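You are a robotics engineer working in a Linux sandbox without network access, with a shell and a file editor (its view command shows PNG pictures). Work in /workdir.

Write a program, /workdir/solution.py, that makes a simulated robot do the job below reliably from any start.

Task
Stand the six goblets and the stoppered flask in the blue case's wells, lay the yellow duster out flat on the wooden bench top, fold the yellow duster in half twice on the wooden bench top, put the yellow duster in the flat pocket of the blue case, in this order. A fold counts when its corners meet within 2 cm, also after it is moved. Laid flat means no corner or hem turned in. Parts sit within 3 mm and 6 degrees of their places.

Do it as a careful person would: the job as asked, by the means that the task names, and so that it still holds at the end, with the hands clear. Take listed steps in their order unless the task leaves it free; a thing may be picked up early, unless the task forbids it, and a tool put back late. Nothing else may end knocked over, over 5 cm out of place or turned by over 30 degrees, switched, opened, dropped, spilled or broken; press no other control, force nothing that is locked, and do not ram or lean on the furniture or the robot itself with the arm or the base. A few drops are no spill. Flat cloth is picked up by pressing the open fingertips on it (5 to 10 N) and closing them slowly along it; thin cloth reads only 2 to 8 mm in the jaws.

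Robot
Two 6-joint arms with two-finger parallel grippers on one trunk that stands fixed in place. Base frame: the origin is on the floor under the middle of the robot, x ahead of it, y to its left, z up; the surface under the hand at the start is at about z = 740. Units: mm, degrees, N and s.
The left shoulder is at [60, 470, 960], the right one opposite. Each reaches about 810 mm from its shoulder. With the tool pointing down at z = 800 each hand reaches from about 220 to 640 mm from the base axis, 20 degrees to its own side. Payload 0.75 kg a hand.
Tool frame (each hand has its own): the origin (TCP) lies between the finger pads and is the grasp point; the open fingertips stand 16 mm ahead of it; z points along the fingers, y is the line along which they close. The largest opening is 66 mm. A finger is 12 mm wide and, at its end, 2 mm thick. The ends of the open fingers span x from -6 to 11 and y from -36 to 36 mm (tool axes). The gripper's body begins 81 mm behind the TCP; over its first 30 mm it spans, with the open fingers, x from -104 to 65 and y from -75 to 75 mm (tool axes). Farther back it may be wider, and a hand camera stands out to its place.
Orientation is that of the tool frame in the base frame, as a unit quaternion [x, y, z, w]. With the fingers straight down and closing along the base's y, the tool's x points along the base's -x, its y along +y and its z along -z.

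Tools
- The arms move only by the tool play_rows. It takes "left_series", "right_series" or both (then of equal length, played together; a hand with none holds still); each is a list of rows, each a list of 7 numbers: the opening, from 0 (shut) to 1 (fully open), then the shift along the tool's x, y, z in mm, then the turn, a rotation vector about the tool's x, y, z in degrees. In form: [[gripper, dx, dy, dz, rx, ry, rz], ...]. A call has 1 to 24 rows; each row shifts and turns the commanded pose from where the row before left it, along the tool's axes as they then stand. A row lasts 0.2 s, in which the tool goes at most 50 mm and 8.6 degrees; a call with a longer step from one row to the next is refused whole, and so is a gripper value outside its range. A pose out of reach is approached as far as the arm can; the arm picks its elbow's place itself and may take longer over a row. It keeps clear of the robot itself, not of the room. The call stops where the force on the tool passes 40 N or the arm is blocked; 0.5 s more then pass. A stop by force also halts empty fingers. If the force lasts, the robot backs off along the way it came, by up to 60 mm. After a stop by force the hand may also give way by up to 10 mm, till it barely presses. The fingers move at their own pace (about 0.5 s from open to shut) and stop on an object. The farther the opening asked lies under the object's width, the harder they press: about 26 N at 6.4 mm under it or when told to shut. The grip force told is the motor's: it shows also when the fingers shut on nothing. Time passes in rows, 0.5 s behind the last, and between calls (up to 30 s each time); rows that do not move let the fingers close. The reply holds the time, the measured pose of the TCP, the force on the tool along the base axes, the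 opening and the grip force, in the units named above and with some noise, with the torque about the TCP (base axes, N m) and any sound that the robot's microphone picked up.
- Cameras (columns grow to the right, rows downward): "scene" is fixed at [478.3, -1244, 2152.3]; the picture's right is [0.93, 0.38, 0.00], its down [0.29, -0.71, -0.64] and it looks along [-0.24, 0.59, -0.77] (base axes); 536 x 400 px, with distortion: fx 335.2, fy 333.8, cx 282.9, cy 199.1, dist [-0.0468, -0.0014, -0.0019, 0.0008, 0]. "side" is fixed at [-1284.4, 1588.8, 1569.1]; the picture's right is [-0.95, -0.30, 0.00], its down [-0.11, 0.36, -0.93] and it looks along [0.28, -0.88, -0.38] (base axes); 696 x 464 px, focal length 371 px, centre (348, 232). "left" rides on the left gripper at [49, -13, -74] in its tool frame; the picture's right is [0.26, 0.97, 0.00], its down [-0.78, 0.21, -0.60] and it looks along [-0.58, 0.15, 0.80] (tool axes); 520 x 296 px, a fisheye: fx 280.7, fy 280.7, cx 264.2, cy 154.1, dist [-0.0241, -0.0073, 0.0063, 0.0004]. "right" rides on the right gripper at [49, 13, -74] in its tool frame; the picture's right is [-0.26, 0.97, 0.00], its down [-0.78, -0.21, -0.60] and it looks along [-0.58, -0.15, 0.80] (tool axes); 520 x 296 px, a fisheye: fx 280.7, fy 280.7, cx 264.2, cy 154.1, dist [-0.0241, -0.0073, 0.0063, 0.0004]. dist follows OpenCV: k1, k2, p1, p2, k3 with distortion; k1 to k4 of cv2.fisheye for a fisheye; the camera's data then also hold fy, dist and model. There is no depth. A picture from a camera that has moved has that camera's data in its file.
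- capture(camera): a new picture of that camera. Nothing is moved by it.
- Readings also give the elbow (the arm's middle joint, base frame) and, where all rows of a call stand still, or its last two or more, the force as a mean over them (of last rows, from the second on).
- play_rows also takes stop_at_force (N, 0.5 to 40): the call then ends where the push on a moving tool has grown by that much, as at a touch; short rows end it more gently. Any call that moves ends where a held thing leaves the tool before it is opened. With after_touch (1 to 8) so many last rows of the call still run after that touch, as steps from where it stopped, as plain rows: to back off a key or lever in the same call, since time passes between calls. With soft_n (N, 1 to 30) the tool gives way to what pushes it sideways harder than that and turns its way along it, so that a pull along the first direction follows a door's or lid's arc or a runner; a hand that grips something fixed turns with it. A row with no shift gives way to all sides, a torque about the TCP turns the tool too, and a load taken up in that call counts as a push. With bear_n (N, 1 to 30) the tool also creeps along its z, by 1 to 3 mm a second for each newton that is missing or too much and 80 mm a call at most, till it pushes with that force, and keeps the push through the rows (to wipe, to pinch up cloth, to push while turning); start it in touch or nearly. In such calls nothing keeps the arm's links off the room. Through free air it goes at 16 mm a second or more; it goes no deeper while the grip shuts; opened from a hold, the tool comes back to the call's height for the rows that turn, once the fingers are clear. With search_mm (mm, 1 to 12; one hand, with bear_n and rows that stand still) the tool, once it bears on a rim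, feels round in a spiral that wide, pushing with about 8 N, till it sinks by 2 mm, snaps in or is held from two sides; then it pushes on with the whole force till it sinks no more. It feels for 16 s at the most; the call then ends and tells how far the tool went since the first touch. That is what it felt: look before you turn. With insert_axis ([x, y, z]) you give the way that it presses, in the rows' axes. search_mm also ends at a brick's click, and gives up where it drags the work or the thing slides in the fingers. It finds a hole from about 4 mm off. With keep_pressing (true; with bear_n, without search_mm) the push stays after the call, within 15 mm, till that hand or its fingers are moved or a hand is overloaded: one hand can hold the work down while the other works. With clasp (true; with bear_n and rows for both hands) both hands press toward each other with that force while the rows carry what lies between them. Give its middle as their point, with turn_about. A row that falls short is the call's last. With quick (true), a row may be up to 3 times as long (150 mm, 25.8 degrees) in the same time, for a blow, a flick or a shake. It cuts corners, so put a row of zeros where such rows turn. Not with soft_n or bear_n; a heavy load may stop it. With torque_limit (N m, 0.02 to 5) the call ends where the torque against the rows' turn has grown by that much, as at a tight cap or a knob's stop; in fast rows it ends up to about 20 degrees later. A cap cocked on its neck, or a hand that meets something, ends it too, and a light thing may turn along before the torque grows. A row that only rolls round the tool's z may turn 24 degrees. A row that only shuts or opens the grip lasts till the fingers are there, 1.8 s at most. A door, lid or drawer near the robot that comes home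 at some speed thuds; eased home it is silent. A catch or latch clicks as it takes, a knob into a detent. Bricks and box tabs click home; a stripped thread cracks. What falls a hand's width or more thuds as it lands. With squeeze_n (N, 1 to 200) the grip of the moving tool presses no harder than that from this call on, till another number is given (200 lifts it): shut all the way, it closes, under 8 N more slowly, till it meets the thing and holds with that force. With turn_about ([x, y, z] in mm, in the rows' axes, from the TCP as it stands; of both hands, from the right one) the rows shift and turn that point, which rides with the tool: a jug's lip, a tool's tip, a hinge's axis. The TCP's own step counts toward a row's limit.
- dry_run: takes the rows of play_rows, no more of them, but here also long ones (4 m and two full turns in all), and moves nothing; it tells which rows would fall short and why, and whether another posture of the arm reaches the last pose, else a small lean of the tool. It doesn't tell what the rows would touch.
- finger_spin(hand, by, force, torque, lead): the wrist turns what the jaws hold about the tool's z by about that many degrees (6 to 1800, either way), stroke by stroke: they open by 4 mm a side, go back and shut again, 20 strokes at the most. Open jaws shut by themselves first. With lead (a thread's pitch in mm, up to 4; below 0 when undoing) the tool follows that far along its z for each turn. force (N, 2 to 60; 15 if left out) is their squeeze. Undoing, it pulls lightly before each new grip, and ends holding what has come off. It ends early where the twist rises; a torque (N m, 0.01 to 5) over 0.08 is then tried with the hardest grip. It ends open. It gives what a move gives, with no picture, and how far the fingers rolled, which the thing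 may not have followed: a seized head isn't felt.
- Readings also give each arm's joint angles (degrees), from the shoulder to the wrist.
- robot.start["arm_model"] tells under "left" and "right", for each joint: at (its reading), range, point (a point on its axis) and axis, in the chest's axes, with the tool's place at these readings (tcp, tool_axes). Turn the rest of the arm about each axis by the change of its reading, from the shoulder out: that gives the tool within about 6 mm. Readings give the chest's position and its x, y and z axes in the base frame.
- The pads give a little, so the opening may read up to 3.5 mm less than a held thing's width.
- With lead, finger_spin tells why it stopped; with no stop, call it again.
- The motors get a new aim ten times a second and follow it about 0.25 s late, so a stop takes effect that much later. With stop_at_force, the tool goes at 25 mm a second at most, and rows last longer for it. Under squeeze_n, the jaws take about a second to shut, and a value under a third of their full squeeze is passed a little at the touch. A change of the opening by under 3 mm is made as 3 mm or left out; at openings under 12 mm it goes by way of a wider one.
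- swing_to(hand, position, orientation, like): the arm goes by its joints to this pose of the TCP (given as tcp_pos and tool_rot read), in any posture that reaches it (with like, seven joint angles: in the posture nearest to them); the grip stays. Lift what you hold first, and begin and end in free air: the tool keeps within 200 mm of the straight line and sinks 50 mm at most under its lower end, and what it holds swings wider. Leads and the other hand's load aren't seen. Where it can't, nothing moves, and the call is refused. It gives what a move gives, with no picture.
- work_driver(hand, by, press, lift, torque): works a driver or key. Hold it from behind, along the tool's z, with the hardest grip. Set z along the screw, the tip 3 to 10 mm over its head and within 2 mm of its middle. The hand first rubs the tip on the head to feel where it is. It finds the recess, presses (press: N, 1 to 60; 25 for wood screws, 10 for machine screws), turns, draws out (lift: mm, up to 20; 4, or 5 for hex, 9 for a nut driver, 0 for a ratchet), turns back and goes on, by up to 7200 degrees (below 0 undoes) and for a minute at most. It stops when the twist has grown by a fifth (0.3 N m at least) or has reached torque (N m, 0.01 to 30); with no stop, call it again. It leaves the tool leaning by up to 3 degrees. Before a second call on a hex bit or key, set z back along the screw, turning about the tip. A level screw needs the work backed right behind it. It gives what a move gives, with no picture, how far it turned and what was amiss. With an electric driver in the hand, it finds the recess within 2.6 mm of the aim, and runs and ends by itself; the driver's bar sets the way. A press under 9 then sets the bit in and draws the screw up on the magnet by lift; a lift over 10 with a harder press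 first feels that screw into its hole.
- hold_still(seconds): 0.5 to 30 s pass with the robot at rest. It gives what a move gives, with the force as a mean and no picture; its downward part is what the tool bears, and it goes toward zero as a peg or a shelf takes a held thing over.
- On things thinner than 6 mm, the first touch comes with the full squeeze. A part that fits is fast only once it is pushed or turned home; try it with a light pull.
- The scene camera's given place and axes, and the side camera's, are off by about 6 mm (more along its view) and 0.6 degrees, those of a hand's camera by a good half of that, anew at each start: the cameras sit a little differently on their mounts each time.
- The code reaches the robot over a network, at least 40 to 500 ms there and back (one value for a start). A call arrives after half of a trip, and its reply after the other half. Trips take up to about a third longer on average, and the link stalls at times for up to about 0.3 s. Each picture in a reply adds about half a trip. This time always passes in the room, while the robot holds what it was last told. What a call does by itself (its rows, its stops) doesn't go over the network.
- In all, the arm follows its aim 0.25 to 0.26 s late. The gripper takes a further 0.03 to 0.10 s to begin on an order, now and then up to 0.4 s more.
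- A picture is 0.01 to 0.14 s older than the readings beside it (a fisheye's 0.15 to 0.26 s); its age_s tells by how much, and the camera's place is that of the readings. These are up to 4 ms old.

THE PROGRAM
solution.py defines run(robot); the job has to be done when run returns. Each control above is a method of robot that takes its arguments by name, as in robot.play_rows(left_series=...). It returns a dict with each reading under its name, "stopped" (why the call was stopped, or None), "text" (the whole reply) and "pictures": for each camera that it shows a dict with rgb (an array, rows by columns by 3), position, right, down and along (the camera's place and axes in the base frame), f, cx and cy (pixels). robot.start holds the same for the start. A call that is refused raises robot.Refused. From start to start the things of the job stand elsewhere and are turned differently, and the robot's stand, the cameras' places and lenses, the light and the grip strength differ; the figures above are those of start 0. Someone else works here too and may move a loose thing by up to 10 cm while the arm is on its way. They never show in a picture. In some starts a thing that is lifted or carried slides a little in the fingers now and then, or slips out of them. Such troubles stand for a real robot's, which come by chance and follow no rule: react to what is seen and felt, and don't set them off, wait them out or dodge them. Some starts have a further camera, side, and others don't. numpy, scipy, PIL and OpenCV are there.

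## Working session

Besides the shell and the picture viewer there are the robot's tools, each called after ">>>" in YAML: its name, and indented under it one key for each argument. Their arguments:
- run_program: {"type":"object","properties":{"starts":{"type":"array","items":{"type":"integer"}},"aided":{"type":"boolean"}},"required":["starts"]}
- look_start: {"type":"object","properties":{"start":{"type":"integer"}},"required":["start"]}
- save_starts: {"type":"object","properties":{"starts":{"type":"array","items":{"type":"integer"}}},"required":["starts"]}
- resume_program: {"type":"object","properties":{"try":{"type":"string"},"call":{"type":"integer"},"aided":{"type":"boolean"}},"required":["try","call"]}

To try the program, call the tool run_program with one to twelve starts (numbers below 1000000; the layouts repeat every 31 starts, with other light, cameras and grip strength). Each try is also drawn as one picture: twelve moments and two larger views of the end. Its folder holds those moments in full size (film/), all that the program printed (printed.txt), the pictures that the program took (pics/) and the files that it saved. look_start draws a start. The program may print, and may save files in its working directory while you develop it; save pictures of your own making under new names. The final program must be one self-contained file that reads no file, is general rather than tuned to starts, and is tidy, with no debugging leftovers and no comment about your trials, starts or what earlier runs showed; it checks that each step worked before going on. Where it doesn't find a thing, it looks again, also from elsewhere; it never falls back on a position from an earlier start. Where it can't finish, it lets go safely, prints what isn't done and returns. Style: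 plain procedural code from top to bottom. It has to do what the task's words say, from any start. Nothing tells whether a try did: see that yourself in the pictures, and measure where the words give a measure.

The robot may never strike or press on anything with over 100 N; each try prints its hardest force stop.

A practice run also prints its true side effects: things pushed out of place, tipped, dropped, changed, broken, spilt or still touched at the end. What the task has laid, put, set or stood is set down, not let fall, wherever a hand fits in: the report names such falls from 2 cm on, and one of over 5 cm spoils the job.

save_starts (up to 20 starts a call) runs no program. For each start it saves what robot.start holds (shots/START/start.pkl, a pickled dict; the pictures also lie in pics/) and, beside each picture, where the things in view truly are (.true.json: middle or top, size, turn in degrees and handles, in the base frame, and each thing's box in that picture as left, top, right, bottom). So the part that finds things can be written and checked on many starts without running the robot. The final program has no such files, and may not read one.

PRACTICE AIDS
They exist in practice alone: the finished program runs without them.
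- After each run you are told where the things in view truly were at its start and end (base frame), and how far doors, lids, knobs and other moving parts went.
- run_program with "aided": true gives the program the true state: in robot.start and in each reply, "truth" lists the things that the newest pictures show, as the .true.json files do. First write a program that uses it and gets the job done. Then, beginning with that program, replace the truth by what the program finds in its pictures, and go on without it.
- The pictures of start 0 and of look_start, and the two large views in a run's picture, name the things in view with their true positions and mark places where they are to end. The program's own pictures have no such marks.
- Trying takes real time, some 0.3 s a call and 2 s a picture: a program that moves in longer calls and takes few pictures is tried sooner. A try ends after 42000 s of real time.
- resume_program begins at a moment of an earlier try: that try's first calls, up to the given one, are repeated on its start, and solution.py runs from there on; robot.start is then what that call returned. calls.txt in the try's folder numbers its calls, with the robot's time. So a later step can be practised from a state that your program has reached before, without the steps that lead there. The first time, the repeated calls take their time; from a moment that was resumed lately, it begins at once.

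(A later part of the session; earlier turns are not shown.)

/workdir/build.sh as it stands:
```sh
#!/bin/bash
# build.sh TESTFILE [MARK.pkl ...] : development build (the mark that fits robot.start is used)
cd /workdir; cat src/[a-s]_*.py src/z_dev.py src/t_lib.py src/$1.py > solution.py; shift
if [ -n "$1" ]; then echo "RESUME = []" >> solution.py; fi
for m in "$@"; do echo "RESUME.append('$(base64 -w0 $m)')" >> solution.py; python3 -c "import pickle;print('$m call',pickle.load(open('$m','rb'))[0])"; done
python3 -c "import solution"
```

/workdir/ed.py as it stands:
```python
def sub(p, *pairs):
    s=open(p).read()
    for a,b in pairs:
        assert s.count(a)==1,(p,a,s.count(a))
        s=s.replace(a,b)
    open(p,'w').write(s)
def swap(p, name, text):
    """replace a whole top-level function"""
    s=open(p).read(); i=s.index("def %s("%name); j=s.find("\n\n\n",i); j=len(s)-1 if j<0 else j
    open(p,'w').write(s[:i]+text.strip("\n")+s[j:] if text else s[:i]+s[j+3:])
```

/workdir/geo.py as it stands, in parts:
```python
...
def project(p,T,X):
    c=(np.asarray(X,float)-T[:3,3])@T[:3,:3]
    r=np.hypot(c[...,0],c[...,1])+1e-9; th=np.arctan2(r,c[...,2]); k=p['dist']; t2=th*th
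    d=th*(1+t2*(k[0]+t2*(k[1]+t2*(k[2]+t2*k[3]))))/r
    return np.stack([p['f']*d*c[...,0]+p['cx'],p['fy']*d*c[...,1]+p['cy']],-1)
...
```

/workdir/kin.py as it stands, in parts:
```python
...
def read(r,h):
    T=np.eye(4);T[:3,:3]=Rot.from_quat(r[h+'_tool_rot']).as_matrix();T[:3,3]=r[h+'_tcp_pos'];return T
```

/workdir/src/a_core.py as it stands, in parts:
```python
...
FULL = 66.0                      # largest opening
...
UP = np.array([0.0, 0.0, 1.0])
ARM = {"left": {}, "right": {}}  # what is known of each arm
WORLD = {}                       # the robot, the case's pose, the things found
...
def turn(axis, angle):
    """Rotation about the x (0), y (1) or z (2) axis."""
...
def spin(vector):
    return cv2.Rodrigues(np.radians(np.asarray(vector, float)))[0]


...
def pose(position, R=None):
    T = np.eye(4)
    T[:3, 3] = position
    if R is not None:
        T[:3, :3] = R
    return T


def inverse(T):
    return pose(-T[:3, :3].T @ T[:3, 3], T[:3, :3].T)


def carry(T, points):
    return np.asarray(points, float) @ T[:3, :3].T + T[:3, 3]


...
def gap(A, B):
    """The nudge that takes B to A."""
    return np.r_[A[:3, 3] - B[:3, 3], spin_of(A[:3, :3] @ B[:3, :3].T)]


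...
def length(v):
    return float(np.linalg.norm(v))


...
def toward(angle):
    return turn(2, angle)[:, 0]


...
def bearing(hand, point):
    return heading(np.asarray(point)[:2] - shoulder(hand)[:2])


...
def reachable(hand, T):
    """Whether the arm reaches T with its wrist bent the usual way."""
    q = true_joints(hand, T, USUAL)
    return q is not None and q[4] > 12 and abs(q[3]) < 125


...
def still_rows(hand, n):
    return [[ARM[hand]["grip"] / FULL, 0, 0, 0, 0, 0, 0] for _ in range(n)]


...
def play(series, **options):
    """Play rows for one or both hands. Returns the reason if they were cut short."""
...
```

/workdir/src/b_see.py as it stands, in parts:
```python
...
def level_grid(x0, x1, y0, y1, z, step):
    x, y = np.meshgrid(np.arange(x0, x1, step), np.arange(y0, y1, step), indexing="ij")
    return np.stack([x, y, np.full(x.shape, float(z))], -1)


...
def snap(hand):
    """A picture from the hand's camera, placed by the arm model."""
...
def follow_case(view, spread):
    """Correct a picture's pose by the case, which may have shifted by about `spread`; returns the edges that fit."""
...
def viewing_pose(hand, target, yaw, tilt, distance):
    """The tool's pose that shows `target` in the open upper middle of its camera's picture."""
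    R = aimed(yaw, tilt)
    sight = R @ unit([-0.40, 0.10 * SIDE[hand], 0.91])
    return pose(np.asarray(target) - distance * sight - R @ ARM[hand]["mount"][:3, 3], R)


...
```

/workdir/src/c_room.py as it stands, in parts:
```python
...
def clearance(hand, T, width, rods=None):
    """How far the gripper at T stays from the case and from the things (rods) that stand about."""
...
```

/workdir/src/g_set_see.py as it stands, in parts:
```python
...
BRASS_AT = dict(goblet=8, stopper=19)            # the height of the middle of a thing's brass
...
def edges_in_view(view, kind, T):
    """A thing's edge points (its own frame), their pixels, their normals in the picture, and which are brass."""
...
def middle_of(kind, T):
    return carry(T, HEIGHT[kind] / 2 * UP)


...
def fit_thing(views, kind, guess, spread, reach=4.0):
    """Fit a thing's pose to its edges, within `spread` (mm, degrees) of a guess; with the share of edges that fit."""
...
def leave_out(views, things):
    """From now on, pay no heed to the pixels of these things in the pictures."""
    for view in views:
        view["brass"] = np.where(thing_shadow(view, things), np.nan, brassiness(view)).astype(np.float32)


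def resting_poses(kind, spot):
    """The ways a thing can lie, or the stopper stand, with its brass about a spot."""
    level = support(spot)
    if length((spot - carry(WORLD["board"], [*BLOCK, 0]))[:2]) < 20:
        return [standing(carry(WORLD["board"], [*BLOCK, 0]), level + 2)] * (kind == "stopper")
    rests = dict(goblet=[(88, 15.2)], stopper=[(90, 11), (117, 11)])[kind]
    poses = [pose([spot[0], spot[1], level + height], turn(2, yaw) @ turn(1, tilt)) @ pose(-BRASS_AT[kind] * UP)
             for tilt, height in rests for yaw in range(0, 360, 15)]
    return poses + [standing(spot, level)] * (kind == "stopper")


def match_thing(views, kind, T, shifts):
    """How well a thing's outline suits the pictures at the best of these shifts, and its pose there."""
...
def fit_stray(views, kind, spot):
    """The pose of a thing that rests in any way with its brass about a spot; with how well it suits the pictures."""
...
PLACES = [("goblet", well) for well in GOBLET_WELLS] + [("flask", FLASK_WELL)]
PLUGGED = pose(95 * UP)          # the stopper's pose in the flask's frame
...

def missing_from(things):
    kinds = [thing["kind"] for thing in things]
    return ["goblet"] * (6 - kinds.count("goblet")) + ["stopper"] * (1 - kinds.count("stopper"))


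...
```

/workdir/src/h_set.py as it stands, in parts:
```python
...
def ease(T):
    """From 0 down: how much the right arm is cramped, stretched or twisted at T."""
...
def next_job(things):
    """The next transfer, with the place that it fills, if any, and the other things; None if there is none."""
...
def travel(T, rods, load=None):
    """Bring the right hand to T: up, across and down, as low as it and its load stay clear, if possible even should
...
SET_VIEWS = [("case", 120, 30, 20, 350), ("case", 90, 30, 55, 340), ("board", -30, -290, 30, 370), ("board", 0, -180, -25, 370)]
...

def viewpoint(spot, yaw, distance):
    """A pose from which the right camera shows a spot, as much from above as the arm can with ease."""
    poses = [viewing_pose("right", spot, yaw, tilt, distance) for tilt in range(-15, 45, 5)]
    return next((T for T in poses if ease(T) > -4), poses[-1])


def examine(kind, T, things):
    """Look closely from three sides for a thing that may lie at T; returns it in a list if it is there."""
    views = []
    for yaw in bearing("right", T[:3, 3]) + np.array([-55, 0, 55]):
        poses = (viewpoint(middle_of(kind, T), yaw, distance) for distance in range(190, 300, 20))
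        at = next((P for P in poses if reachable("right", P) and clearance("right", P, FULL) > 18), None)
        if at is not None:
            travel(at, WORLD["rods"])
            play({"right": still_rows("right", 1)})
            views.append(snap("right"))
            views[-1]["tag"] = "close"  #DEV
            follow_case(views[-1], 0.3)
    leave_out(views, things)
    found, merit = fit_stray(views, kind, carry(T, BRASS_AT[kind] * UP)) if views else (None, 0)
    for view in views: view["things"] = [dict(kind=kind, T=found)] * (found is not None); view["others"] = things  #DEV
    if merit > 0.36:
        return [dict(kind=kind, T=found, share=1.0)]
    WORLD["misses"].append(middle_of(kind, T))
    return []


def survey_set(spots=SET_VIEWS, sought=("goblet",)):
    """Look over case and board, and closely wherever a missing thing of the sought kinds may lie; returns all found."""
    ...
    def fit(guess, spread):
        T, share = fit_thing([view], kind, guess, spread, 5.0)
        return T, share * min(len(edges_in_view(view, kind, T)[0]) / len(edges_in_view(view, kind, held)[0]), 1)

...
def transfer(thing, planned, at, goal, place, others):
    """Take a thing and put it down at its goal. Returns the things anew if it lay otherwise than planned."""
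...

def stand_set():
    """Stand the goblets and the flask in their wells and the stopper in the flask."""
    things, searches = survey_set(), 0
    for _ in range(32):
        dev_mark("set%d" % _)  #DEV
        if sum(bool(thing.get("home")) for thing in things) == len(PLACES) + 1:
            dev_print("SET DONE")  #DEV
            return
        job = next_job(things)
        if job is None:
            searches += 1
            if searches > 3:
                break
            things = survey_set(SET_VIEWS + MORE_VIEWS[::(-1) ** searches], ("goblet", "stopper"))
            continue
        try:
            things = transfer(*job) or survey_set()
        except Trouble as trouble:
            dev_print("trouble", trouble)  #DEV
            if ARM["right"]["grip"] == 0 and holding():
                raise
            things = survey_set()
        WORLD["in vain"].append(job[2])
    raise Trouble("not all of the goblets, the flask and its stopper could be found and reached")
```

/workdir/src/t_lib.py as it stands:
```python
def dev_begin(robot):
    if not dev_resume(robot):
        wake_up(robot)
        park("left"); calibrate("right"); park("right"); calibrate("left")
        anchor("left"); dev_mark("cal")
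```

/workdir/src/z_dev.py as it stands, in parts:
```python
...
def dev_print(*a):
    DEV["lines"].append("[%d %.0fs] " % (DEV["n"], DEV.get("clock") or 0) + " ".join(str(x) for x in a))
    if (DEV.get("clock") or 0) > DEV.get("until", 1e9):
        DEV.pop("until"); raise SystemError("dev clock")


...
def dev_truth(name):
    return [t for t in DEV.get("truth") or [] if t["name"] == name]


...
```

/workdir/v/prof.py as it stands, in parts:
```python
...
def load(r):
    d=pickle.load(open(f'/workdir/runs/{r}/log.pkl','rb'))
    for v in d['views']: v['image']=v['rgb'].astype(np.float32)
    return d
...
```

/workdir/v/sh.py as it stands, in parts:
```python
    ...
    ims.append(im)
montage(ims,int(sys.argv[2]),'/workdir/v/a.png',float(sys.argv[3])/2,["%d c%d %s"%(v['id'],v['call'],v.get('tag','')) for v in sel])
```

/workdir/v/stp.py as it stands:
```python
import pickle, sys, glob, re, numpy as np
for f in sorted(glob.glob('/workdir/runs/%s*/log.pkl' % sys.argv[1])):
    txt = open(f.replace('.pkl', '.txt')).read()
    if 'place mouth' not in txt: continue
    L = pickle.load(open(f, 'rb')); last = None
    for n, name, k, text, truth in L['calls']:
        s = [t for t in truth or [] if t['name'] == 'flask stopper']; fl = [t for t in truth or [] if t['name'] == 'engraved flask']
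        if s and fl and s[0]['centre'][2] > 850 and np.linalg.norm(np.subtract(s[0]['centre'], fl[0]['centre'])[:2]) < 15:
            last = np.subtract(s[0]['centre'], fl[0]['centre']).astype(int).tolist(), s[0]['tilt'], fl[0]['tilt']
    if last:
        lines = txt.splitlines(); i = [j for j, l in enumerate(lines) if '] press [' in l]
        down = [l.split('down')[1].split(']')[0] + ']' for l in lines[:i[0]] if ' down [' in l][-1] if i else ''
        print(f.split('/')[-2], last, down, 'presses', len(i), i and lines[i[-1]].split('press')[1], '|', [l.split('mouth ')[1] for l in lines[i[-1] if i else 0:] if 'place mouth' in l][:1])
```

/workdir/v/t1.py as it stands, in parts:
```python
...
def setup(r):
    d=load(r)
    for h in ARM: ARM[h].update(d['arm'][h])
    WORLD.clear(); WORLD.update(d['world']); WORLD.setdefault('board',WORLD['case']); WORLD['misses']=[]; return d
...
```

```bash
cd /workdir && sed -i "s|    txt = open(f.replace('.pkl', '.txt')).read()|    import os\n    if not os.path.exists(f.replace('.pkl', '.txt')): continue\n    txt = open(f.replace('.pkl', '.txt')).read()|" v/stp.py && python3 v/stp.py 0 | cut -c1-200
```

```text
037_start2 ([12, 1, 62], 6, 12)  presses 0 [] | ['0.30/0.15 [-1.4  0.1 -0.1  3.2 -1.1  0. ] 1.4,3']
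038_start2 ([1, -1, 63], 3, 0)  [0.9 0.4 4.5] presses 5  [0. 0. 0. 0. 0. 0.] F [-4.  -6.7  0.2] e [0.0, 0.0, 0.0, 0.0, 0.0, 0.0] tau [-1.38, 0.4, 1.14, 0.17, 1.31, -0.03] 31.5 | ['0.50/0.29 [-0.7 -0.4
039_start1 ([-2, 0, 81], 1, 0)  presses 0 [] | ['0.38/0.26 [-1.  -0.1  0.2  3.3 -1.7  0. ] 1.0,4']
039_start14 ([1, 0, 61], 0, 0)  [-0.6  0.7  3.6] presses 5  [-0.7  0.4 -3.6 -0.5  0.1  0.2] F [ 3.2  6.5 25.5] 20.4 | ['0.46/0.22 [-1.6  0.8  0.4 -1.4 -1.4  0. ] 1.8,2']
039_start4 ([0, -1, 63], 1, 0)  [-2.2  1.3  4.9] presses 4  [-0.8 -1.3 -0.  -0.1  0.3  0. ] F [-0.6 -0.4 20.7] 20.6 | ['0.51/0.22 [ 0.7 -0.1  0.5 -1.6  1.2 -0. ] 0.7,2']
039_start7 ([-1, 0, 62], 0, 0)  [-3.1  1.4  4.2] presses 5  [-0.8 -1.9 -5.5 -0.5  0.8 -0.2] F [ 5.6  3.4 24.8] 20.6 | ['0.57/0.21 [-0.6  0.9 -0.1  2.8  0.9  0. ] 1.1,3']
079_start9 ([-1, 2, 58], 169, 0)  [-0.1  0.5  1.2] presses 6  [ 0.1 -0.6 -2.  -0.4 -0.2 -0.1] F [-0.6 -1.8 29.4] 20.4 | ['0.40/0.33 [-0.1  3.4  0.5 -8.1  2.9 -0. ] 3.4,9']
083_start11 ([0, 0, 62], 0, 0)  [-1.8 -0.   4.8] presses 5  [-1.5 -0.5 -1.3 -0.6  0.3 -0.1] F [-3.7 -2.4 25.1] 20.4 | ['0.37/0.19 [-1.2 -1.4 -0.3  0.6 -7.2 -0. ] 1.8,7']
083_start15 ([0, 0, 62], 1, 0)  [-1.9 -0.2  3.7] presses 4  [-1.2 -0.5 -0.7 -0.1  0.2 -0.1] F [16.8 13.8 25.1] 20.4 | ['0.59/0.24 [-0.3 -0.1  0.  -0.1  2.5  0. ] 0.4,2']
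083_start16 ([1, 0, 63], 2, 0)  [-2.6 -2.2  6.6] presses 5  [-1.3 -0.6  2.4 -0.4  0.4  0. ] F [-10.5  -8.3  25.5] 20.3 | ['0.59/0.53 [ 0.   0.9  0.5  0.4  5.2 -0. ] 0.9,5']
083_start17 ([0, -1, 61], 0, 0)  [-1.7  0.7  3.8] presses 5  [-1.1 -1.2 -4.1 -0.2  0.4  0.3] F [ 0.8  1.1 21.5] 20.4 | ['0.47/0.25 [-2.5 -0.7  0.1  7.6 -2.1  0. ] 2.6,8']
083_start18 ([0, 0, 62], 1, 0)  [-2.5 -0.   2.2] presses 5  [-0.1 -0.7 -1.5 -0.   0.2 -0. ] F [ 9.8  8.5 26.8] 20.5 | ['0.49/0.27 [-2.4 -0.9 -0.3  2.3 -0.9 -0. ] 2.6,2']
083_start23 ([4, 5, 67], 26, 0)  [-3.8 -0.2  5.4] presses 5  [-1.8 -1.2 -0.  -0.5  0.5  0.2] F [ 4.7  4.  25.7] 20.5 | ['0.40/0.21 [ 0.   2.5  0.2  2.5 -4.8  0. ] 2.5,5']
083_start26 ([0, 0, 62], 1, 0)  [-1.1  0.4  3.6] presses 6  [-0.9 -1.5 -2.2 -0.5  0.1  0.6] F [-1.8 -2.1 26.3] 20.4 | ['0.52/0.20 [-0.8 -0.8 -0.2  3.   3.  -0. ] 1.1,4']
083_start27 ([0, -1, 61], 0, 0)  [-1.9 -0.5  3.5] presses 5  [-0.9 -1.1 -2.9 -0.4  0.3  0. ] F [ 6.8  5.7 29.5] 20.4 | ['0.53/0.20 [-0.4 -0.6  0.2  1.5  3.4 -0. ] 0.7,4']
083_start28 ([0, 0, 62], 1, 0)  [-4.8 -1.   5.8] presses 5  [-1.6 -0.2 -0.6 -0.   0.4 -0.2] F [14.4 12.1 28.7] 20.3 | ['0.68/0.42 [-0.2 -0.6  0.   0.5  2.7  0. ] 0.6,3']
083_start3 ([0, 0, 61], 0, 0)  [-2.4 -0.5  5.7] presses 5  [-1.1 -1.2 -1.4 -0.4  0.3 -0. ] F [ 1.6  1.8 29.1] 20.6 | ['0.53/0.21 [0.1 0.1 0.2 0.6 1.  0. ] 0.2,1']
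083_start30 ([-1, 0, 61], 0, 0)  [-3.1 -0.8  4.7] presses 5  [-1.  -1.1 -4.8 -0.3  0.3  0.2] F [12.6 10.2 24.4] 20.6 | ['0.57/0.18 [-1.5 -0.7  0.2 -2.1  1.8 -0. ] 1.7,3']
```

```bash
cd /workdir && cat v/sh.py; cat > v/stv.py <<'EOF'
# stv.py RUN... : the stopper's take/held views, cropped
import sys, pickle, numpy as np, cv2
sys.path.insert(0, '/workdir/v'); sys.path.insert(0, '/workdir')
import t1
tiles = []
for run in sys.argv[1:]:
    S, L = t1.setup(run)[:2]
    for v in L['views']:
        th = [t for t in v.get('things', []) if t['kind'] == 'stopper']
        if v.get('tag') in ('take', 'held', 'plug') and th:
            T = th[0]['T']; c = S.project(v, S.middle_of('stopper', T)); h = 60; k = 3
            M = np.array([[k, 0, k * (h - c[0])], [0, k, k * (h - c[1])]], float)
            im = cv2.warpAffine(v['rgb'], M, (2 * h * k, 2 * h * k), flags=cv2.INTER_CUBIC)
            for p in S.edges_in_view(v, 'stopper', T)[1]: cv2.circle(im, tuple(int(x) for x in M @ [*p, 1]), 1, (0, 255, 0), -1)
            cv2.putText(im, '%s %d %s' % (run[:3] + '/' + run[9:], v['id'], v['tag']), (4, 14), 0, 0.5, (255, 255, 255), 1); tiles.append(im)
while len(tiles) % 4: tiles.append(0 * tiles[0])
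cv2.imwrite('/workdir/v/a.png', np.vstack([np.hstack(tiles[i:i + 4]) for i in range(0, len(tiles), 4)])[..., ::-1])
EOF
cat v/t1.py | head -30
```

```text
# sh.py RUN cols scale tags/ids : views with the fitted things (and the wells) drawn in
from t1 import *
d=setup(sys.argv[1]); sel=[]
for p in sys.argv[4].split(','):
    if '~' in p: a,b=p.split('~'); sel+=d['views'][int(a or 0):(int(b) if b else None)]
    elif p.lstrip('-').isdigit(): sel.append(d['views'][int(p)])
    else: sel+=[v for v in d['views'] if v.get('tag')==p]
sel=sorted(sel,key=lambda v:v['id'])[int(sys.argv[5]) if len(sys.argv)>5 else 0:][:int(sys.argv[6]) if len(sys.argv)>6 else 12]
ims=[]
for v in sel:
    WORLD['case']=v['case']; im=draw(v,v.get('things',[]),2)
    if 'seen' in v:
        P=case_edges(carry(inverse(v['case']),v['seen'][:3,3]),False)[0]
        for p in project(v,carry(v['case'],P),v['seen']): cv2.circle(im,tuple(np.clip(np.rint((p+.5)*2-.5),-99,9999).astype(int)),1,(0,255,0),-1)
    ims.append(im)
montage(ims,int(sys.argv[2]),'/workdir/v/a.png',float(sys.argv[3])/2,["%d c%d %s"%(v['id'],v['call'],v.get('tag','')) for v in sel])
from prof import *
import solution as S, glob
def setup(r):
    d=load(r)
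    for h in ARM: ARM[h].update(d['arm'][h])
    WORLD.clear(); WORLD.update(d['world']); WORLD.setdefault('board',WORLD['case']); WORLD['misses']=[]; return d
def draw(v,things,s=1):
    im=cv2.resize(v['rgb'][:,:,::-1],None,fx=s,fy=s,interpolation=cv2.INTER_CUBIC).copy()
    for t in things:
        _,at,n,g=edges_in_view(v,t['kind'],t['T'])
        for p,k in zip(at,g): cv2.circle(im,tuple(np.rint((p+.5)*s-.5).astype(int)),0 if s<2 else 1,(255,0,0) if k else (255,255,0),-1)
    return im
KIND={'small goblet':'goblet','engraved flask':'flask','flask stopper':'stopper'}
if __name__=="__main__":
  for r in sorted(glob.glob('/workdir/runs/031*')):
    r=r.split('/')[-1]; d=setup(r); V=[v for v in d['views'] if v.get('tag')=='survey']
    DEV['lines'].clear(); t0=time.time()
    th=find_standing(V); dt=time.time()-t0
    out=[]
    for t in d['extra']:
        if t.get('late') and not t['tilt'] and 'stop' not in t['name']:
            c=[x for x in th if x['kind']==KIND[t['name']] and length((x['T'][:3,3]-t['centre'])[:2])<10]
            out.append("%s %.2f"%((c[0]['T'][:2,3]-t['centre'][:2]).round(1),c[0]['share']) if c else 'MISS')
    print(r,len(th),'%.1fs'%dt,out); print('    rejected',sorted([float(l.split()[-1]) for l in DEV['lines'] if float(l.split()[-1])<=.36])[::-1][:6])
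```

```bash
cd /workdir && ./build.sh t_set && cat v/prof.py | head -20; sed -i 's/    S, L = t1.setup(run)\[:2\]/    S, L = t1.S, t1.setup(run)/' v/stv.py && cd v && python3 stv.py 083_start23 079_start9 083_start3; grep "take stopper\|resting stopper\|plan.*stopper" ../runs/079_start9/log.txt | tail -12 | cut -c1-170
```

```text
import sys; sys.path.insert(0,'/workdir')
from solution import *
from mont import montage
def load(r):
    d=pickle.load(open(f'/workdir/runs/{r}/log.pkl','rb'))
    for v in d['views']: v['image']=v['rgb'].astype(np.float32)
    return d
def axis_of(t):
    return turn(2,t['yaw'])@turn(0,t['tilt'])@UP
def unwarp(v,c,a,H,R,s=7):
    e=unit(np.cross(a,c-v['T'][:3,3]))
    h,r=np.meshgrid(np.arange(H/2+6,-H/2-6,-1/s),np.arange(-R,R,1/s),indexing='ij')
    im=sample(v['image'],project(v,c+h[...,None]*a+r[...,None]*e)).astype(np.uint8)[:,:,::-1].copy()
    for k in range(0,int(H)+6,5):
        y=int((H+6-k)*s); cv2.line(im,(0,y),(12 if k%10 else 20,y),(255,255,255),1)
        if k%10==0: cv2.putText(im,str(k),(22,y+4),0,0.4,(255,255,255),1)
        for r in range(-25,26,5): cv2.circle(im,(int((R+r)*s),y),1,(255,255,0),-1)
    return im
if __name__=="__main__":
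    d=load('031_start4'); ims=[]
[175 325s]   resting stopper [ 608. -147.  760.] 0.24 [ 616.  -152.6  762.1] [-0.28, 0.83, -0.49] 0.21
[175 325s]   resting stopper [ 611. -175.  760.] 0.24 [ 617.1 -179.5  762.6] [-0.49, 0.87, -0.05] 0.2
[176 329s] plan -8.2 ['stopper', (array([ 570., -202.,  784.]), -264, 35), (array([550.,   7., 895.]), 48, 35)]
[179 335s]   resting stopper [ 570. -199.  771.] 0.15 [ 574.7 -205.1  762.7] [0.44, -0.77, -0.45] 0.11
[179 335s] take stopper [ -3.5   9.1  19.6  60.5 104.4 -37.1] 0.13
[187 349s]   resting stopper [ 476. -178.  760.] 0.52 [ 475.6 -178.1  763.3] [-0.92, 0.08, -0.39] 0.55
[187 349s]   resting stopper [ 615. -265.  760.] 0.25 [ 607.3 -254.9  761.6] [0.76, 0.49, -0.43] 0.24
[187 349s]   resting stopper [ 611. -185.  760.] 0.25 [ 618.  -189.6  762.9] [-0.26, 0.85, -0.45] 0.19
[187 349s]   resting stopper [ 608. -149.  760.] 0.25 [ 614.7 -152.7  762.6] [-0.25, 0.85, -0.47] 0.2
[188 352s] plan 0.1 ['stopper', (array([ 464., -177.,  768.]), -185, 43), (array([552.,   1., 891.]), -264, 70)]
[192 363s]   resting stopper [ 476. -178.  764.] 0.57 [ 472.6 -172.3  762.4] [-0.89, 0.19, -0.42] 0.35
[192 363s] take stopper [-3.6  3.8 -0.3 -0.8 -1.8 -6.8] 0.46
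```

View /workdir/v/a.png

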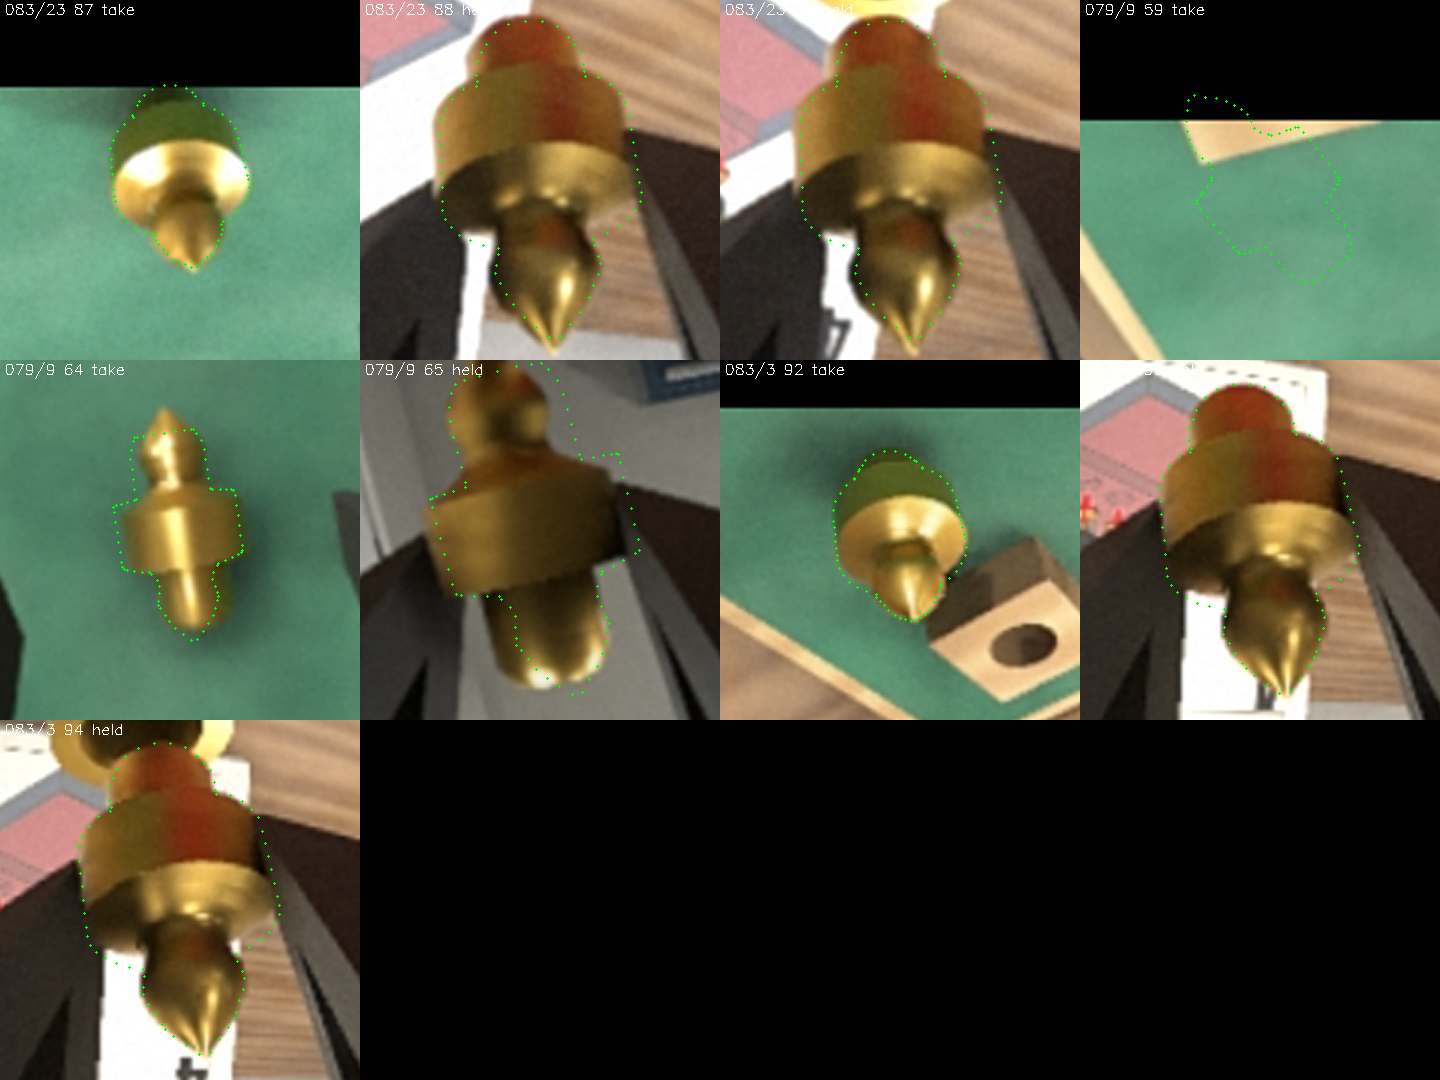

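```bash
cd /workdir && cat > v/stc.py <<'EOF'
# collect the stopper's close views with the truth
from t1 import *
import os
out = []
for f in sorted(glob.glob('/workdir/runs/0[3-9]*/log.pkl')):
    t = f.replace('.pkl', '.txt')
    if not os.path.exists(t) or 'take stopper' not in open(t).read(): continue
    r = f.split('/')[-2]; d = setup(r)
    for v in d['views']:
        th = [t for t in v.get('things', []) if t['kind'] == 'stopper']
        tr = [t for t in v.get('truth') or [] if t['name'] == 'flask stopper']
        if v.get('tag') in ('take', 'held') and th and tr:
            del v['image']; out.append((r, v, th[0]['T'], tr[0], d['arm'], {k: x for k, x in WORLD.items() if k in ('board', 'case')}))
pickle.dump(out, open('stop.pkl', 'wb'))
for r, v, T, tr, *_ in out:
    if v['tag'] == 'take': print(r, v['id'], round(np.degrees(np.arccos(T[2, 2]))), tr['tilt'], end=' | ')
EOF
cd v && python3 stc.py
```

```text
037_start2 65 117 117 | 038_start2 4 118 117 | 039_start1 52 0 0 | 039_start14 58 85 90 | 039_start14 64 94 90 | 039_start14 65 93 90 | 039_start4 53 87 90 | 039_start4 54 94 90 | 039_start7 61 0 0 | 079_start9 59 117 66 | 079_start9 64 115 66 | 083_start11 97 0 0 | 083_start15 83 0 0 | 083_start16 85 0 0 | 083_start17 84 0 0 | 083_start17 94 118 118 | 083_start17 105 90 90 | 083_start18 111 0 0 | 083_start23 87 0 0 | 083_start26 61 0 0 | 083_start27 76 0 0 | 083_start28 95 0 0 | 083_start3 92 0 0 | 083_start30 62 0 0 | 
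```

```bash
cd /workdir && cat > v/stf.py <<'EOF'
from t1 import *
D = pickle.load(open('stop.pkl', 'rb'))
def flipped(T): return T @ pose(35 * UP, turn(1, 180))
for r, v, T, tr, arm, world in D:
    for h in ARM: ARM[h].update(arm[h])
    WORLD.update(world); WORLD['case'] = v['case']; WORLD.setdefault('board', v['case']); v['image'] = v['rgb'].astype(np.float32)
    res = []
    for G in (T, flipped(T)):
        sh = level_grid(-3, 4, -3, 4, 0, 1.0).reshape(-1, 3)
        if v['tag'] == 'take': G = match_thing([v], 'stopper', G, sh)[1]
        F, share = fit_thing([v], 'stopper', G, (3, 3, 2, 8, 8, 10))
        res.append("%.2f %.2f" % (share, match_thing([v], 'stopper', F, sh / 6)[0]))
    print(r, v['id'], v['tag'], round(np.degrees(np.arccos(T[2, 2]))), tr['tilt'], res)
EOF
cd v && python3 stf.py
```

```text
037_start2 65 take 117 117 ['0.86 0.51', '0.67 0.48']
037_start2 66 held 1 1 ['0.45 0.54', '0.50 0.55']
037_start2 67 held 1 0 ['0.66 0.55', '0.74 0.51']
037_start2 68 held 1 0 ['0.53 0.54', '0.61 0.49']
037_start2 69 held 1 1 ['0.55 0.51', '0.79 0.49']
037_start2 70 held 1 4 ['0.50 0.52', '0.81 0.52']
037_start2 71 held 2 6 ['0.65 0.50', '0.47 0.39']
037_start2 72 held 85 78 ['0.69 0.52', '0.48 0.37']
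038_start2 4 take 118 117 ['0.80 0.51', '0.63 0.45']
038_start2 5 held 0 1 ['0.58 0.60', '0.71 0.56']
039_start1 52 take 0 0 ['0.92 0.54', '0.95 0.50']
039_start1 53 held 8 1 ['0.23 0.43', '0.29 0.36']
039_start14 58 take 85 90 ['0.62 0.43', '0.40 0.30']
039_start14 64 take 94 90 ['0.66 0.67', '0.47 0.58']
039_start14 65 take 93 90 ['0.54 0.46', '0.65 0.52']
039_start14 66 held 1 4 ['0.50 0.21', '0.62 0.30']
039_start14 67 held 2 2 ['0.56 0.46', '0.58 0.57']
039_start4 53 take 87 90 ['0.62 0.66', '0.35 0.44']
039_start4 54 take 94 90 ['0.76 0.68', '0.55 0.59']
039_start4 55 held 2 3 ['0.62 0.69', '0.46 0.55']
039_start7 61 take 0 0 ['0.61 0.51', '0.64 0.59']
039_start7 62 held 1 1 ['0.49 0.52', '0.49 0.50']
079_start9 59 take 117 66 ['0.13 0.12', '0.08 0.08']
079_start9 64 take 115 66 ['0.34 0.62', '0.54 0.73']
079_start9 65 held 0 175 ['0.32 0.33', '0.55 0.43']
083_start11 97 take 0 0 ['0.69 0.63', '0.77 0.64']
083_start11 98 held 1 1 ['0.42 0.56', '0.20 0.33']
083_start11 99 held 3 0 ['0.35 0.47', '0.27 0.52']
083_start15 83 take 0 0 ['0.62 0.58', '0.60 0.60']
083_start15 84 held 1 0 ['0.57 0.67', '0.51 0.65']
083_start15 85 held 1 0 ['0.57 0.51', '0.56 0.52']
083_start16 85 take 0 0 ['0.65 0.47', '0.57 0.46']
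083_start16 86 held 1 1 ['0.56 0.65', '0.45 0.59']
083_start16 87 held 1 1 ['0.52 0.53', '0.38 0.51']
083_start17 84 take 0 0 ['0.51 0.43', '0.55 0.45']
083_start17 85 held 0 0 ['0.14 0.51', '0.15 0.45']
083_start17 86 held 14 0 ['0.49 0.67', '0.41 0.49']
083_start17 87 held 2 13 ['0.36 0.53', '0.24 0.35']
083_start17 88 held 2 15 ['0.43 0.61', '0.51 0.51']
083_start17 89 held 3 31 ['0.59 0.66', '0.43 0.49']
083_start17 94 take 118 118 ['0.58 0.79', '0.33 0.47']
083_start17 95 held 2 1 ['0.42 0.31', '0.16 0.29']
083_start17 96 held 0 1 ['0.47 0.33', '0.29 0.31']
083_start17 97 held 1 2 ['0.48 0.32', '0.32 0.32']
083_start17 98 held 0 2 ['0.47 0.34', '0.27 0.29']
083_start17 99 held 92 92 ['0.69 0.71', '0.35 0.44']
083_start17 100 held 91 90 ['0.57 0.71', '0.31 0.42']
083_start17 105 take 90 90 ['0.57 0.72', '0.42 0.51']
083_start17 106 held 2 1 ['0.51 0.72', '0.33 0.55']
083_start17 107 held 1 2 ['0.54 0.75', '0.38 0.57']
083_start18 111 take 0 0 ['0.65 0.61', '0.64 0.56']
083_start18 112 held 0 1 ['0.34 0.40', '0.22 0.45']
083_start18 113 held 0 1 ['0.29 0.30', '0.26 0.31']
083_start18 114 held 0 4 ['0.29 0.27', '0.29 0.24']
083_start23 87 take 0 0 ['0.53 0.53', '0.44 0.45']
083_start23 88 held 3 1 ['0.50 0.61', '0.32 0.51']
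083_start23 89 held 0 3 ['0.40 0.52', '0.35 0.41']
083_start26 61 take 0 0 ['0.72 0.60', '0.77 0.60']
083_start26 62 held 0 0 ['0.33 0.59', '0.34 0.37']
083_start26 63 held 0 0 ['0.29 0.42', '0.34 0.35']
083_start27 76 take 0 0 ['0.75 0.61', '0.97 0.58']
083_start27 77 held 0 0 ['0.44 0.66', '0.41 0.61']
083_start27 78 held 1 1 ['0.53 0.53', '0.48 0.45']
083_start28 95 take 0 0 ['0.51 0.52', '0.43 0.49']
083_start28 96 held 1 0 ['0.57 0.62', '0.42 0.58']
083_start28 97 held 1 1 ['0.57 0.56', '0.56 0.51']
083_start3 92 take 0 0 ['0.49 0.44', '0.53 0.43']
083_start3 93 held 1 2 ['0.67 0.65', '0.39 0.60']
083_start3 94 held 0 1 ['0.57 0.46', '0.41 0.38']
083_start30 62 take 0 0 ['0.58 0.46', '0.71 0.50']
083_start30 63 held 0 0 ['0.27 0.54', '0.11 0.46']
083_start30 64 held 1 0 ['0.18 0.52', '0.15 0.46']
```

```bash
cd /workdir && grep -n -A14 "^def viewing_pose" src/*.py | cut -d- -f3- ; grep -n -A26 "^def follow_case" src/b_see.py | cut -d- -f2-; grep -n "^def " src/a_core.py src/b_see.py | cut -d: -f3 | tr '\n' ' '; python3 - <<'EOF'
import json,glob
o=[]
for s in range(31):
    for f in glob.glob(f'/workdir/shots/{s}/**/*.true.json',recursive=True):
        d=json.load(open(f)); d=d if isinstance(d,list) else d.get('things',d)
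        t=[x for x in d if x['name']=='flask stopper']
        if t: o.append((s,t[0].get('tilt'),t[0]['centre'][2])); break
print(o)
EOF
```

```text
src/b_see.py:279:def viewing_pose(hand, target, yaw, tilt, distance):
    """The tool's pose that shows `target` in the open upper middle of its camera's picture."""
    R = aimed(yaw, tilt)
    sight = R @ unit([-0.40, 0.10 * SIDE[hand], 0.91])
    return pose(np.asarray(target) - distance * sight - R @ ARM[hand]["mount"][:3, 3], R)


def park(hand):
    go(hand, pose([300, 430 * SIDE[hand], 1010], aimed(0)))


def recentre():
    """Move the case, and all seen by it, till the arms stand as nearly as they can where they are told."""
    hands, weights = [hand for hand in ARM if ARM[hand]["sightings"]], np.array([1, 1, 2.5])
    slopes = [np.c_[np.eye(3)[:, :2], np.radians(np.cross(UP, shoulder(hand))) + UP] for hand in hands]
254:def follow_case(view, spread):
    """Correct a picture's pose by the case, which may have shifted by about `spread`; returns the edges that fit."""
    C, case = view["T"], WORLD["case"]
    J = np.eye(6)[:, [0, 1, 5]]
    J[:3, 2] = np.radians(np.cross(UP, C[:3, 3] - case[:3, 3]))
    free = np.diag([1, 1, 0.05]) * spread ** 2
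    doubt = POSE_NOISE + J @ free @ J.T
    T, _, fits = track_case(view, C, doubt)
    if fits >= 25:
        x, y, yaw = -free @ J.T @ np.linalg.solve(doubt, gap(T, C))
        WORLD["case"] = nudged(case, np.array([x, y, 0, 0, 0, yaw]))
        view["T"] = WORLD["case"] @ inverse(case) @ T
    dev_print("case", view.get("id"), "fits", fits, "moved", gap(WORLD["case"], WORLD["board"])[[0, 1, 5]].round(1), "camera", gap(view["T"], C).round(1)); view["case"] = WORLD["case"]  #DEV
    return fits


def refind_case(view):
    """As follow_case, after a time in which the case may have been moved far."""
    if follow_case(view, 2.0) < 40:
        known, seen = WORLD["case"], match_case(view)
        WORLD["case"] = known if seen is None else seen
        if follow_case(view, 6.0) < 40:
            WORLD["case"] = known


def viewing_pose(hand, target, yaw, tilt, distance):
    """The tool's pose that shows `target` in the open upper middle of its camera's picture."""
def turn(axis, angle) def spin(vector) def spin_of(R) def pose(position, R=None) def inverse(T) def carry(T, points) def shifted(T, shift) def nudged(T, x) def gap(A, B) def unit(v) def length(v) def heading(v) def toward(angle) def wrapped(angle) def aimed(yaw, tilt=0.0) def shoulder(hand) def bearing(hand, point) def chain(hand, q) def joints_for(hand, T, near) def gravity_load(hand, q) def joint_errors(hand, q, errors) def base_error(hand, errors) def true_tool(hand, q) def true_joints(hand, T, near) def reachable(hand, T) def first_reachable(hand, poses) def raised(hand, T, height) def mount(hand) def tool(hand) def camera_model(hand, q) def fit_errors(hand) def read_pose(reply, hand) def take_readings(reply) def wake_up(robot) def lag_scale(hand, q) def rows_between(A, B, grip) def still_rows(hand, n) def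 line(A, B, speed=30.0, n=None) def joint_path(hand, poses, q=None) def commands_for(hand, path) def play(series, **options) def follow(paths, rest=0, grips=None, **options) def trace(hand, poses, **options) def move(hand, T, speed=30.0, grip=None, **options) def anchor(hand) def joint_line(hand, goal, q=None) def go(hand, T, grip=None, **options) def set_grip(hand, width, **options) def told_camera(picture) def project(view, points, T=None) def rays(view, pixels) def sample(image, pixels, outside=0.0) def level_grid(x0, x1, y0, y1, z, step) def chroma(colour) def disk(radius) def grown(mask, radius) def finger_mask(views) def snap(hand) def case_edges(eye, board) def edge_normals(view, T, points, tangents, normals) def profiles(image, at, n, offsets) def best_steps(slope, merit, offsets) def inside(view, pixels, margin=3) def find_case_edges(view, T, reach) def pixel_slopes(view, T, points, n) def track_case(view, guess, doubt) def match_case(view) def fix_view(view, guess=None) def follow_case(view, spread) def refind_case(view) def viewing_pose(hand, target, yaw, tilt, distance) def park(hand) def recentre() def calibrate(hand) [(0, 0, 771.0), (1, 0, 773.0), (2, 117, 751.0), (3, 0, 771.0), (4, 90, 751.0), (5, 0, 771.0), (6, 0, 771.0), (7, 0, 771.0), (8, 0, 771.0), (9, 0, 771.0), (10, 0, 771.0), (11, 0, 771.0), (12, 0, 771.0), (13, 0, 771.0), (14, 90, 751.0), (15, 0, 771.0), (16, 0, 771.0), (17, 0, 771.0), (18, 0, 771.0), (20, 0, 771.0), (21, 0, 771.0), (22, 0, 771.0), (23, 0, 771.0), (24, 0, 771.0), (25, 0, 771.0), (26, 0, 771.0), (27, 0, 773.0), (28, 0, 771.0), (29, 0, 771.0), (30, 0, 771.0)]
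```

```bash
cd /workdir && cp -r src v/src_083 && python3 - <<'EOF'
from ed import *
swap('src/h_set.py', 'viewpoint', '''def viewpoint(spot, yaw, distance, tilts=range(-15, 45, 5)):
    """A pose from which the right camera shows a spot, at the first of these tilts that the arm takes with ease."""
    poses = [viewing_pose("right", spot, yaw, tilt, distance) for tilt in tilts]
    return next((T for T in poses if ease(T) > -4), poses[-1])


def close_views(spot, turns=(-55, 0, 55), **how):
    """Pictures of a spot from near by and from several sides."""
    views = []
    ARM["right"]["grip"] = FULL
    for yaw in bearing("right", spot) + np.array(turns):
        poses = (viewpoint(spot, yaw, distance, **how) for distance in range(190, 300, 20))
        at = next((P for P in poses if reachable("right", P) and clearance("right", P, FULL) > 18), None)
        if at is not None:
            travel(at, WORLD["rods"])
            play({"right": still_rows("right", 1)})
            views.append(snap("right"))
            views[-1]["tag"] = "plug" if how else "close"  #DEV
            follow_case(views[-1], 0.3)
    return views
''')
swap('src/h_set.py', 'examine', '''def examine(kind, T, things):
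    """Look closely for a thing that may lie at T; returns it in a list if it is there."""
    views = close_views(middle_of(kind, T))
    leave_out(views, things)
    found, merit = fit_stray(views, kind, carry(T, BRASS_AT[kind] * UP)) if views else (None, 0)
    for view in views: view["things"] = [dict(kind=kind, T=found)] * (found is not None); view["others"] = things  #DEV
    if merit > 0.36:
        return [dict(kind=kind, T=found, share=1.0, examined=True)]
    WORLD["misses"].append(middle_of(kind, T))
    return []


def check_stopper(things):
    """Look closely from the side at how the stopper sits in the flask; returns the things anew."""
    others = [thing for thing in things if thing["kind"] != "stopper"]
    flask = next(thing["T"] for thing in others if thing["kind"] == "flask")
    return others + found_in_mouth(close_views(carry(flask, 100 * UP), (-35, 0, 35), tilts=range(80, 40, -5)), flask)
''')
sub('src/h_set.py', ('''        if sum(bool(thing.get("home")) for thing in things) == len(PLACES) + 1:
            dev_print("SET DONE")  #DEV
            return
''', '''        if all_home(things):
            things = check_stopper(things)
        if all_home(things):
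            dev_print("SET DONE")  #DEV
            return
'''), ('def stand_set():', '''def all_home(things):
    return sum(bool(thing.get("home")) for thing in things) == len(PLACES) + 1


def stand_set():'''))
sub('src/g_set_see.py', ('stopper=[(90, 11), (117, 11)]', 'stopper=[(66, 12), (90, 11), (117, 11)]'),
('def missing_from(things):', '''def found_in_mouth(views, flask):
    """As found_at, for the stopper in close pictures, which also show whether it is cocked, high or upside down."""
    for view in views:
        seen, share = fit_thing([view], "flask", flask, (3, 3, 3, 0.5, 0.5, 0.5), 6.0)
        dev_print("  flask", gap(seen, flask).round(1), round(share, 2))  #DEV
        if share > 0.3:
            view["T"] = flask @ inverse(seen) @ view["T"]
    guesses = [pose(height * UP) for height in (0, 4, 8)] + [pose(35 * UP, turn(1, 180))]
    guesses += [pose(lean / 4 * UP - lean / 12 * toward(side), spin(lean * toward(side + 90)))
                for lean in (13, 26) for side in range(0, 360, 45)]
    fits = [fit_thing(views, "stopper", flask @ PLUGGED @ guess, (2, 2, 2, 6, 6, 1), 3.0) for guess in guesses]
    T, share = max(fits, key=lambda fit: fit[1])
    off = gap(T @ pose(17 * UP), flask @ PLUGGED @ pose(17 * UP))
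    dev_print("PLUG", off.round(1), round(share, 2), [round(fit[1], 2) for fit in fits[:4]], [(t["centre"], t["tilt"]) for t in dev_truth("flask stopper")])  #DEV
    for view in views: view["things"] = [dict(kind="stopper", T=T), dict(kind="flask", T=flask)]  #DEV
    home = off[2] < 2.5 and length(off[:2]) < 2.5 and T[2, 2] > np.cos(np.radians(6))
    return [dict(kind="stopper", T=T, share=1.0, place="mouth", home=home)] * (share > 0.3)


def missing_from(things):'''))
EOF
cat src/t_set.py; cat > src/t_plug.py <<'EOF'


def main(robot):
    dev_begin(robot)
    things = survey_set(SET_VIEWS[:2], ())
    check_stopper(things)
EOF
for r in 083_start23 083_start16 079_start9 083_start3 083_start27 083_start11; do echo $r $(grep "MARK set\|\] press" runs/$r/log.txt | grep -A1 press | grep MARK); done; ls runs/079_start9/mark_set*
```

```text
def main(robot):
    if not dev_resume(robot):
        wake_up(robot)
        park("left"); calibrate("right"); dev_mark("calr")
    stand_set()
083_start23 [301 589s] MARK set9 call 301
083_start16 [293 511s] MARK set12 call 293
079_start9 [217 407s] MARK set9 call 217
083_start3 [312 650s] MARK set12 call 312
083_start27 [266 409s] MARK set10 call 266
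083_start11 [342 660s] MARK set12 call 342
runs/079_start9/mark_set0.pkl
runs/079_start9/mark_set1.pkl
runs/079_start9/mark_set2.pkl
runs/079_start9/mark_set3.pkl
runs/079_start9/mark_set4.pkl
runs/079_start9/mark_set5.pkl
runs/079_start9/mark_set6.pkl
runs/079_start9/mark_set7.pkl
runs/079_start9/mark_set8.pkl
runs/079_start9/mark_set9.pkl
```

```bash
cd /workdir && cat > src/t_plug.py <<'EOF'


def main(robot):
    dev_begin(robot)
    for _ in range(3):
        things = [t for t in survey_set(SET_VIEWS, ()) if t.get("home") or t["kind"] == "stopper"]
        if any(t.get("place") == "mouth" for t in things):
            things = check_stopper(things)
        job = next_job(things)
        if job is None:
            return
        transfer(*job)
EOF
./build.sh t_plug runs/083_start23/mark_set9.pkl runs/083_start16/mark_set12.pkl runs/079_start9/mark_set9.pkl runs/083_start27/mark_set10.pkl
```

```text
runs/083_start23/mark_set9.pkl call 301
runs/083_start16/mark_set12.pkl call 293
runs/079_start9/mark_set9.pkl call 217
runs/083_start27/mark_set10.pkl call 266
```

>>> resume_program:
  try: "083_start23"
  call: 301
  aided: true

```text
start 23: the program ran to its end; ended at 601 s after 9 calls; force stops 0; side effects: none; picture: runs/084_start23/film.png
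truly, at the start (base frame, mm): small goblet middle [308.0, -163.0, 782.0], turned -138.0 degrees; small goblet middle [304.0, -231.0, 782.0], turned -11.0 degrees; small goblet middle [390.0, -175.0, 782.0], turned -90.0 degrees; small goblet middle [402.0, -263.0, 782.0], turned -86.0 degrees; small goblet middle [514.0, -301.0, 782.0], turned 150.0 degrees; small goblet middle [479.0, -202.0, 782.0], turned 12.0 degrees; engraved flask middle [555.0, -175.0, 805.0], turned -90.0 degrees; flask stopper middle [490.0, -248.0, 771.0], turned -112.0 degrees; yellow duster middle [575.0, 370.0, 756.0], its own corners [[528.0, 309.0, 741.0], [482.0, 365.0, 745.0], [655.0, 431.0, 741.0], [628.0, 291.0, 741.0]], 27% lying open; wooden bench top top [630.0, 110.0, 740.0], turned 90.0 degrees; flat pocket of the blue case top [384.0, -17.0, 756.0], turned 90.0 degrees; goblet set board middle [445.0, -110.0, 753.0], turned -90.0 degrees; blue presentation case middle [445.0, -17.0, 767.0], turned -90.0 degrees
truly, at the end (base frame, mm): small goblet middle [436.0, -89.0, 787.0], turned -55.0 degrees; small goblet middle [506.0, -39.0, 798.0], turned -47.0 degrees; small goblet middle [507.0, 57.0, 798.0], turned -174.0 degrees; small goblet middle [564.0, -87.0, 798.0], turned -40.0 degrees; small goblet middle [507.0, 8.0, 798.0], turned 39.0 degrees; small goblet middle [565.0, 57.0, 798.0], turned 133.0 degrees; engraved flask middle [564.0, -16.0, 821.0], turned -79.0 degrees; flask stopper middle [568.0, -11.0, 888.0], turned -164.0 degrees; yellow duster middle [575.0, 370.0, 756.0], its own corners [[528.0, 309.0, 741.0], [482.0, 365.0, 745.0], [655.0, 431.0, 741.0], [628.0, 291.0, 741.0]], 27% lying open; wooden bench top top [630.0, 110.0, 740.0], turned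 90.0 degrees; flat pocket of the blue case top [386.0, -15.0, 756.0], turned 90.0 degrees; goblet set board middle [445.0, -110.0, 753.0], turned -90.0 degrees; blue presentation case middle [446.0, -15.0, 767.0], turned -90.0 degrees; goblet set leaflet middle [780.0, -120.0, 873.0], turned -87.0 degrees
truly, parts that move: brown carton front bottom flap turns from 90 (shut) to 0 (open) degrees: 0 at the start, 0 to 0 on the way, 0 at the end; brown carton left bottom flap turns from 90 (shut) to 0 (open) degrees: 0 at the start, 0 to 0 on the way, 0 at the end
```

```bash
cd /workdir; grep -v "case \|place (" runs/084_start23/log.txt | cut -c1-200 | tail -12
```

```text
[302 589s] travel at 994 sag 0 rows 1 8 2
[310 601s]   place mouth 0.28/0.25 [-0.6  1.6  0.2  1.  -1.4  0. ] 1.7,2
[310 601s]   goblet [431. -87. 808.] [427.8 -88.  755.9] 0.3
[310 601s]   goblet [ 313. -444.  808.] [ 316.  -451.9  740. ] 0.1
[310 601s]   flask [427. -91. 855.] [426.3 -93.  756. ] 0.33
[310 601s]   flask [ 327. -400.  855.] [ 323.2 -400.6  740. ] 0.06
[310 601s]   resting stopper [ 565. -249.  760.] [ 552.8 -251.1  773.6] [0.0, -0.0, 1.0] 0.25
[310 601s] real time 10
```

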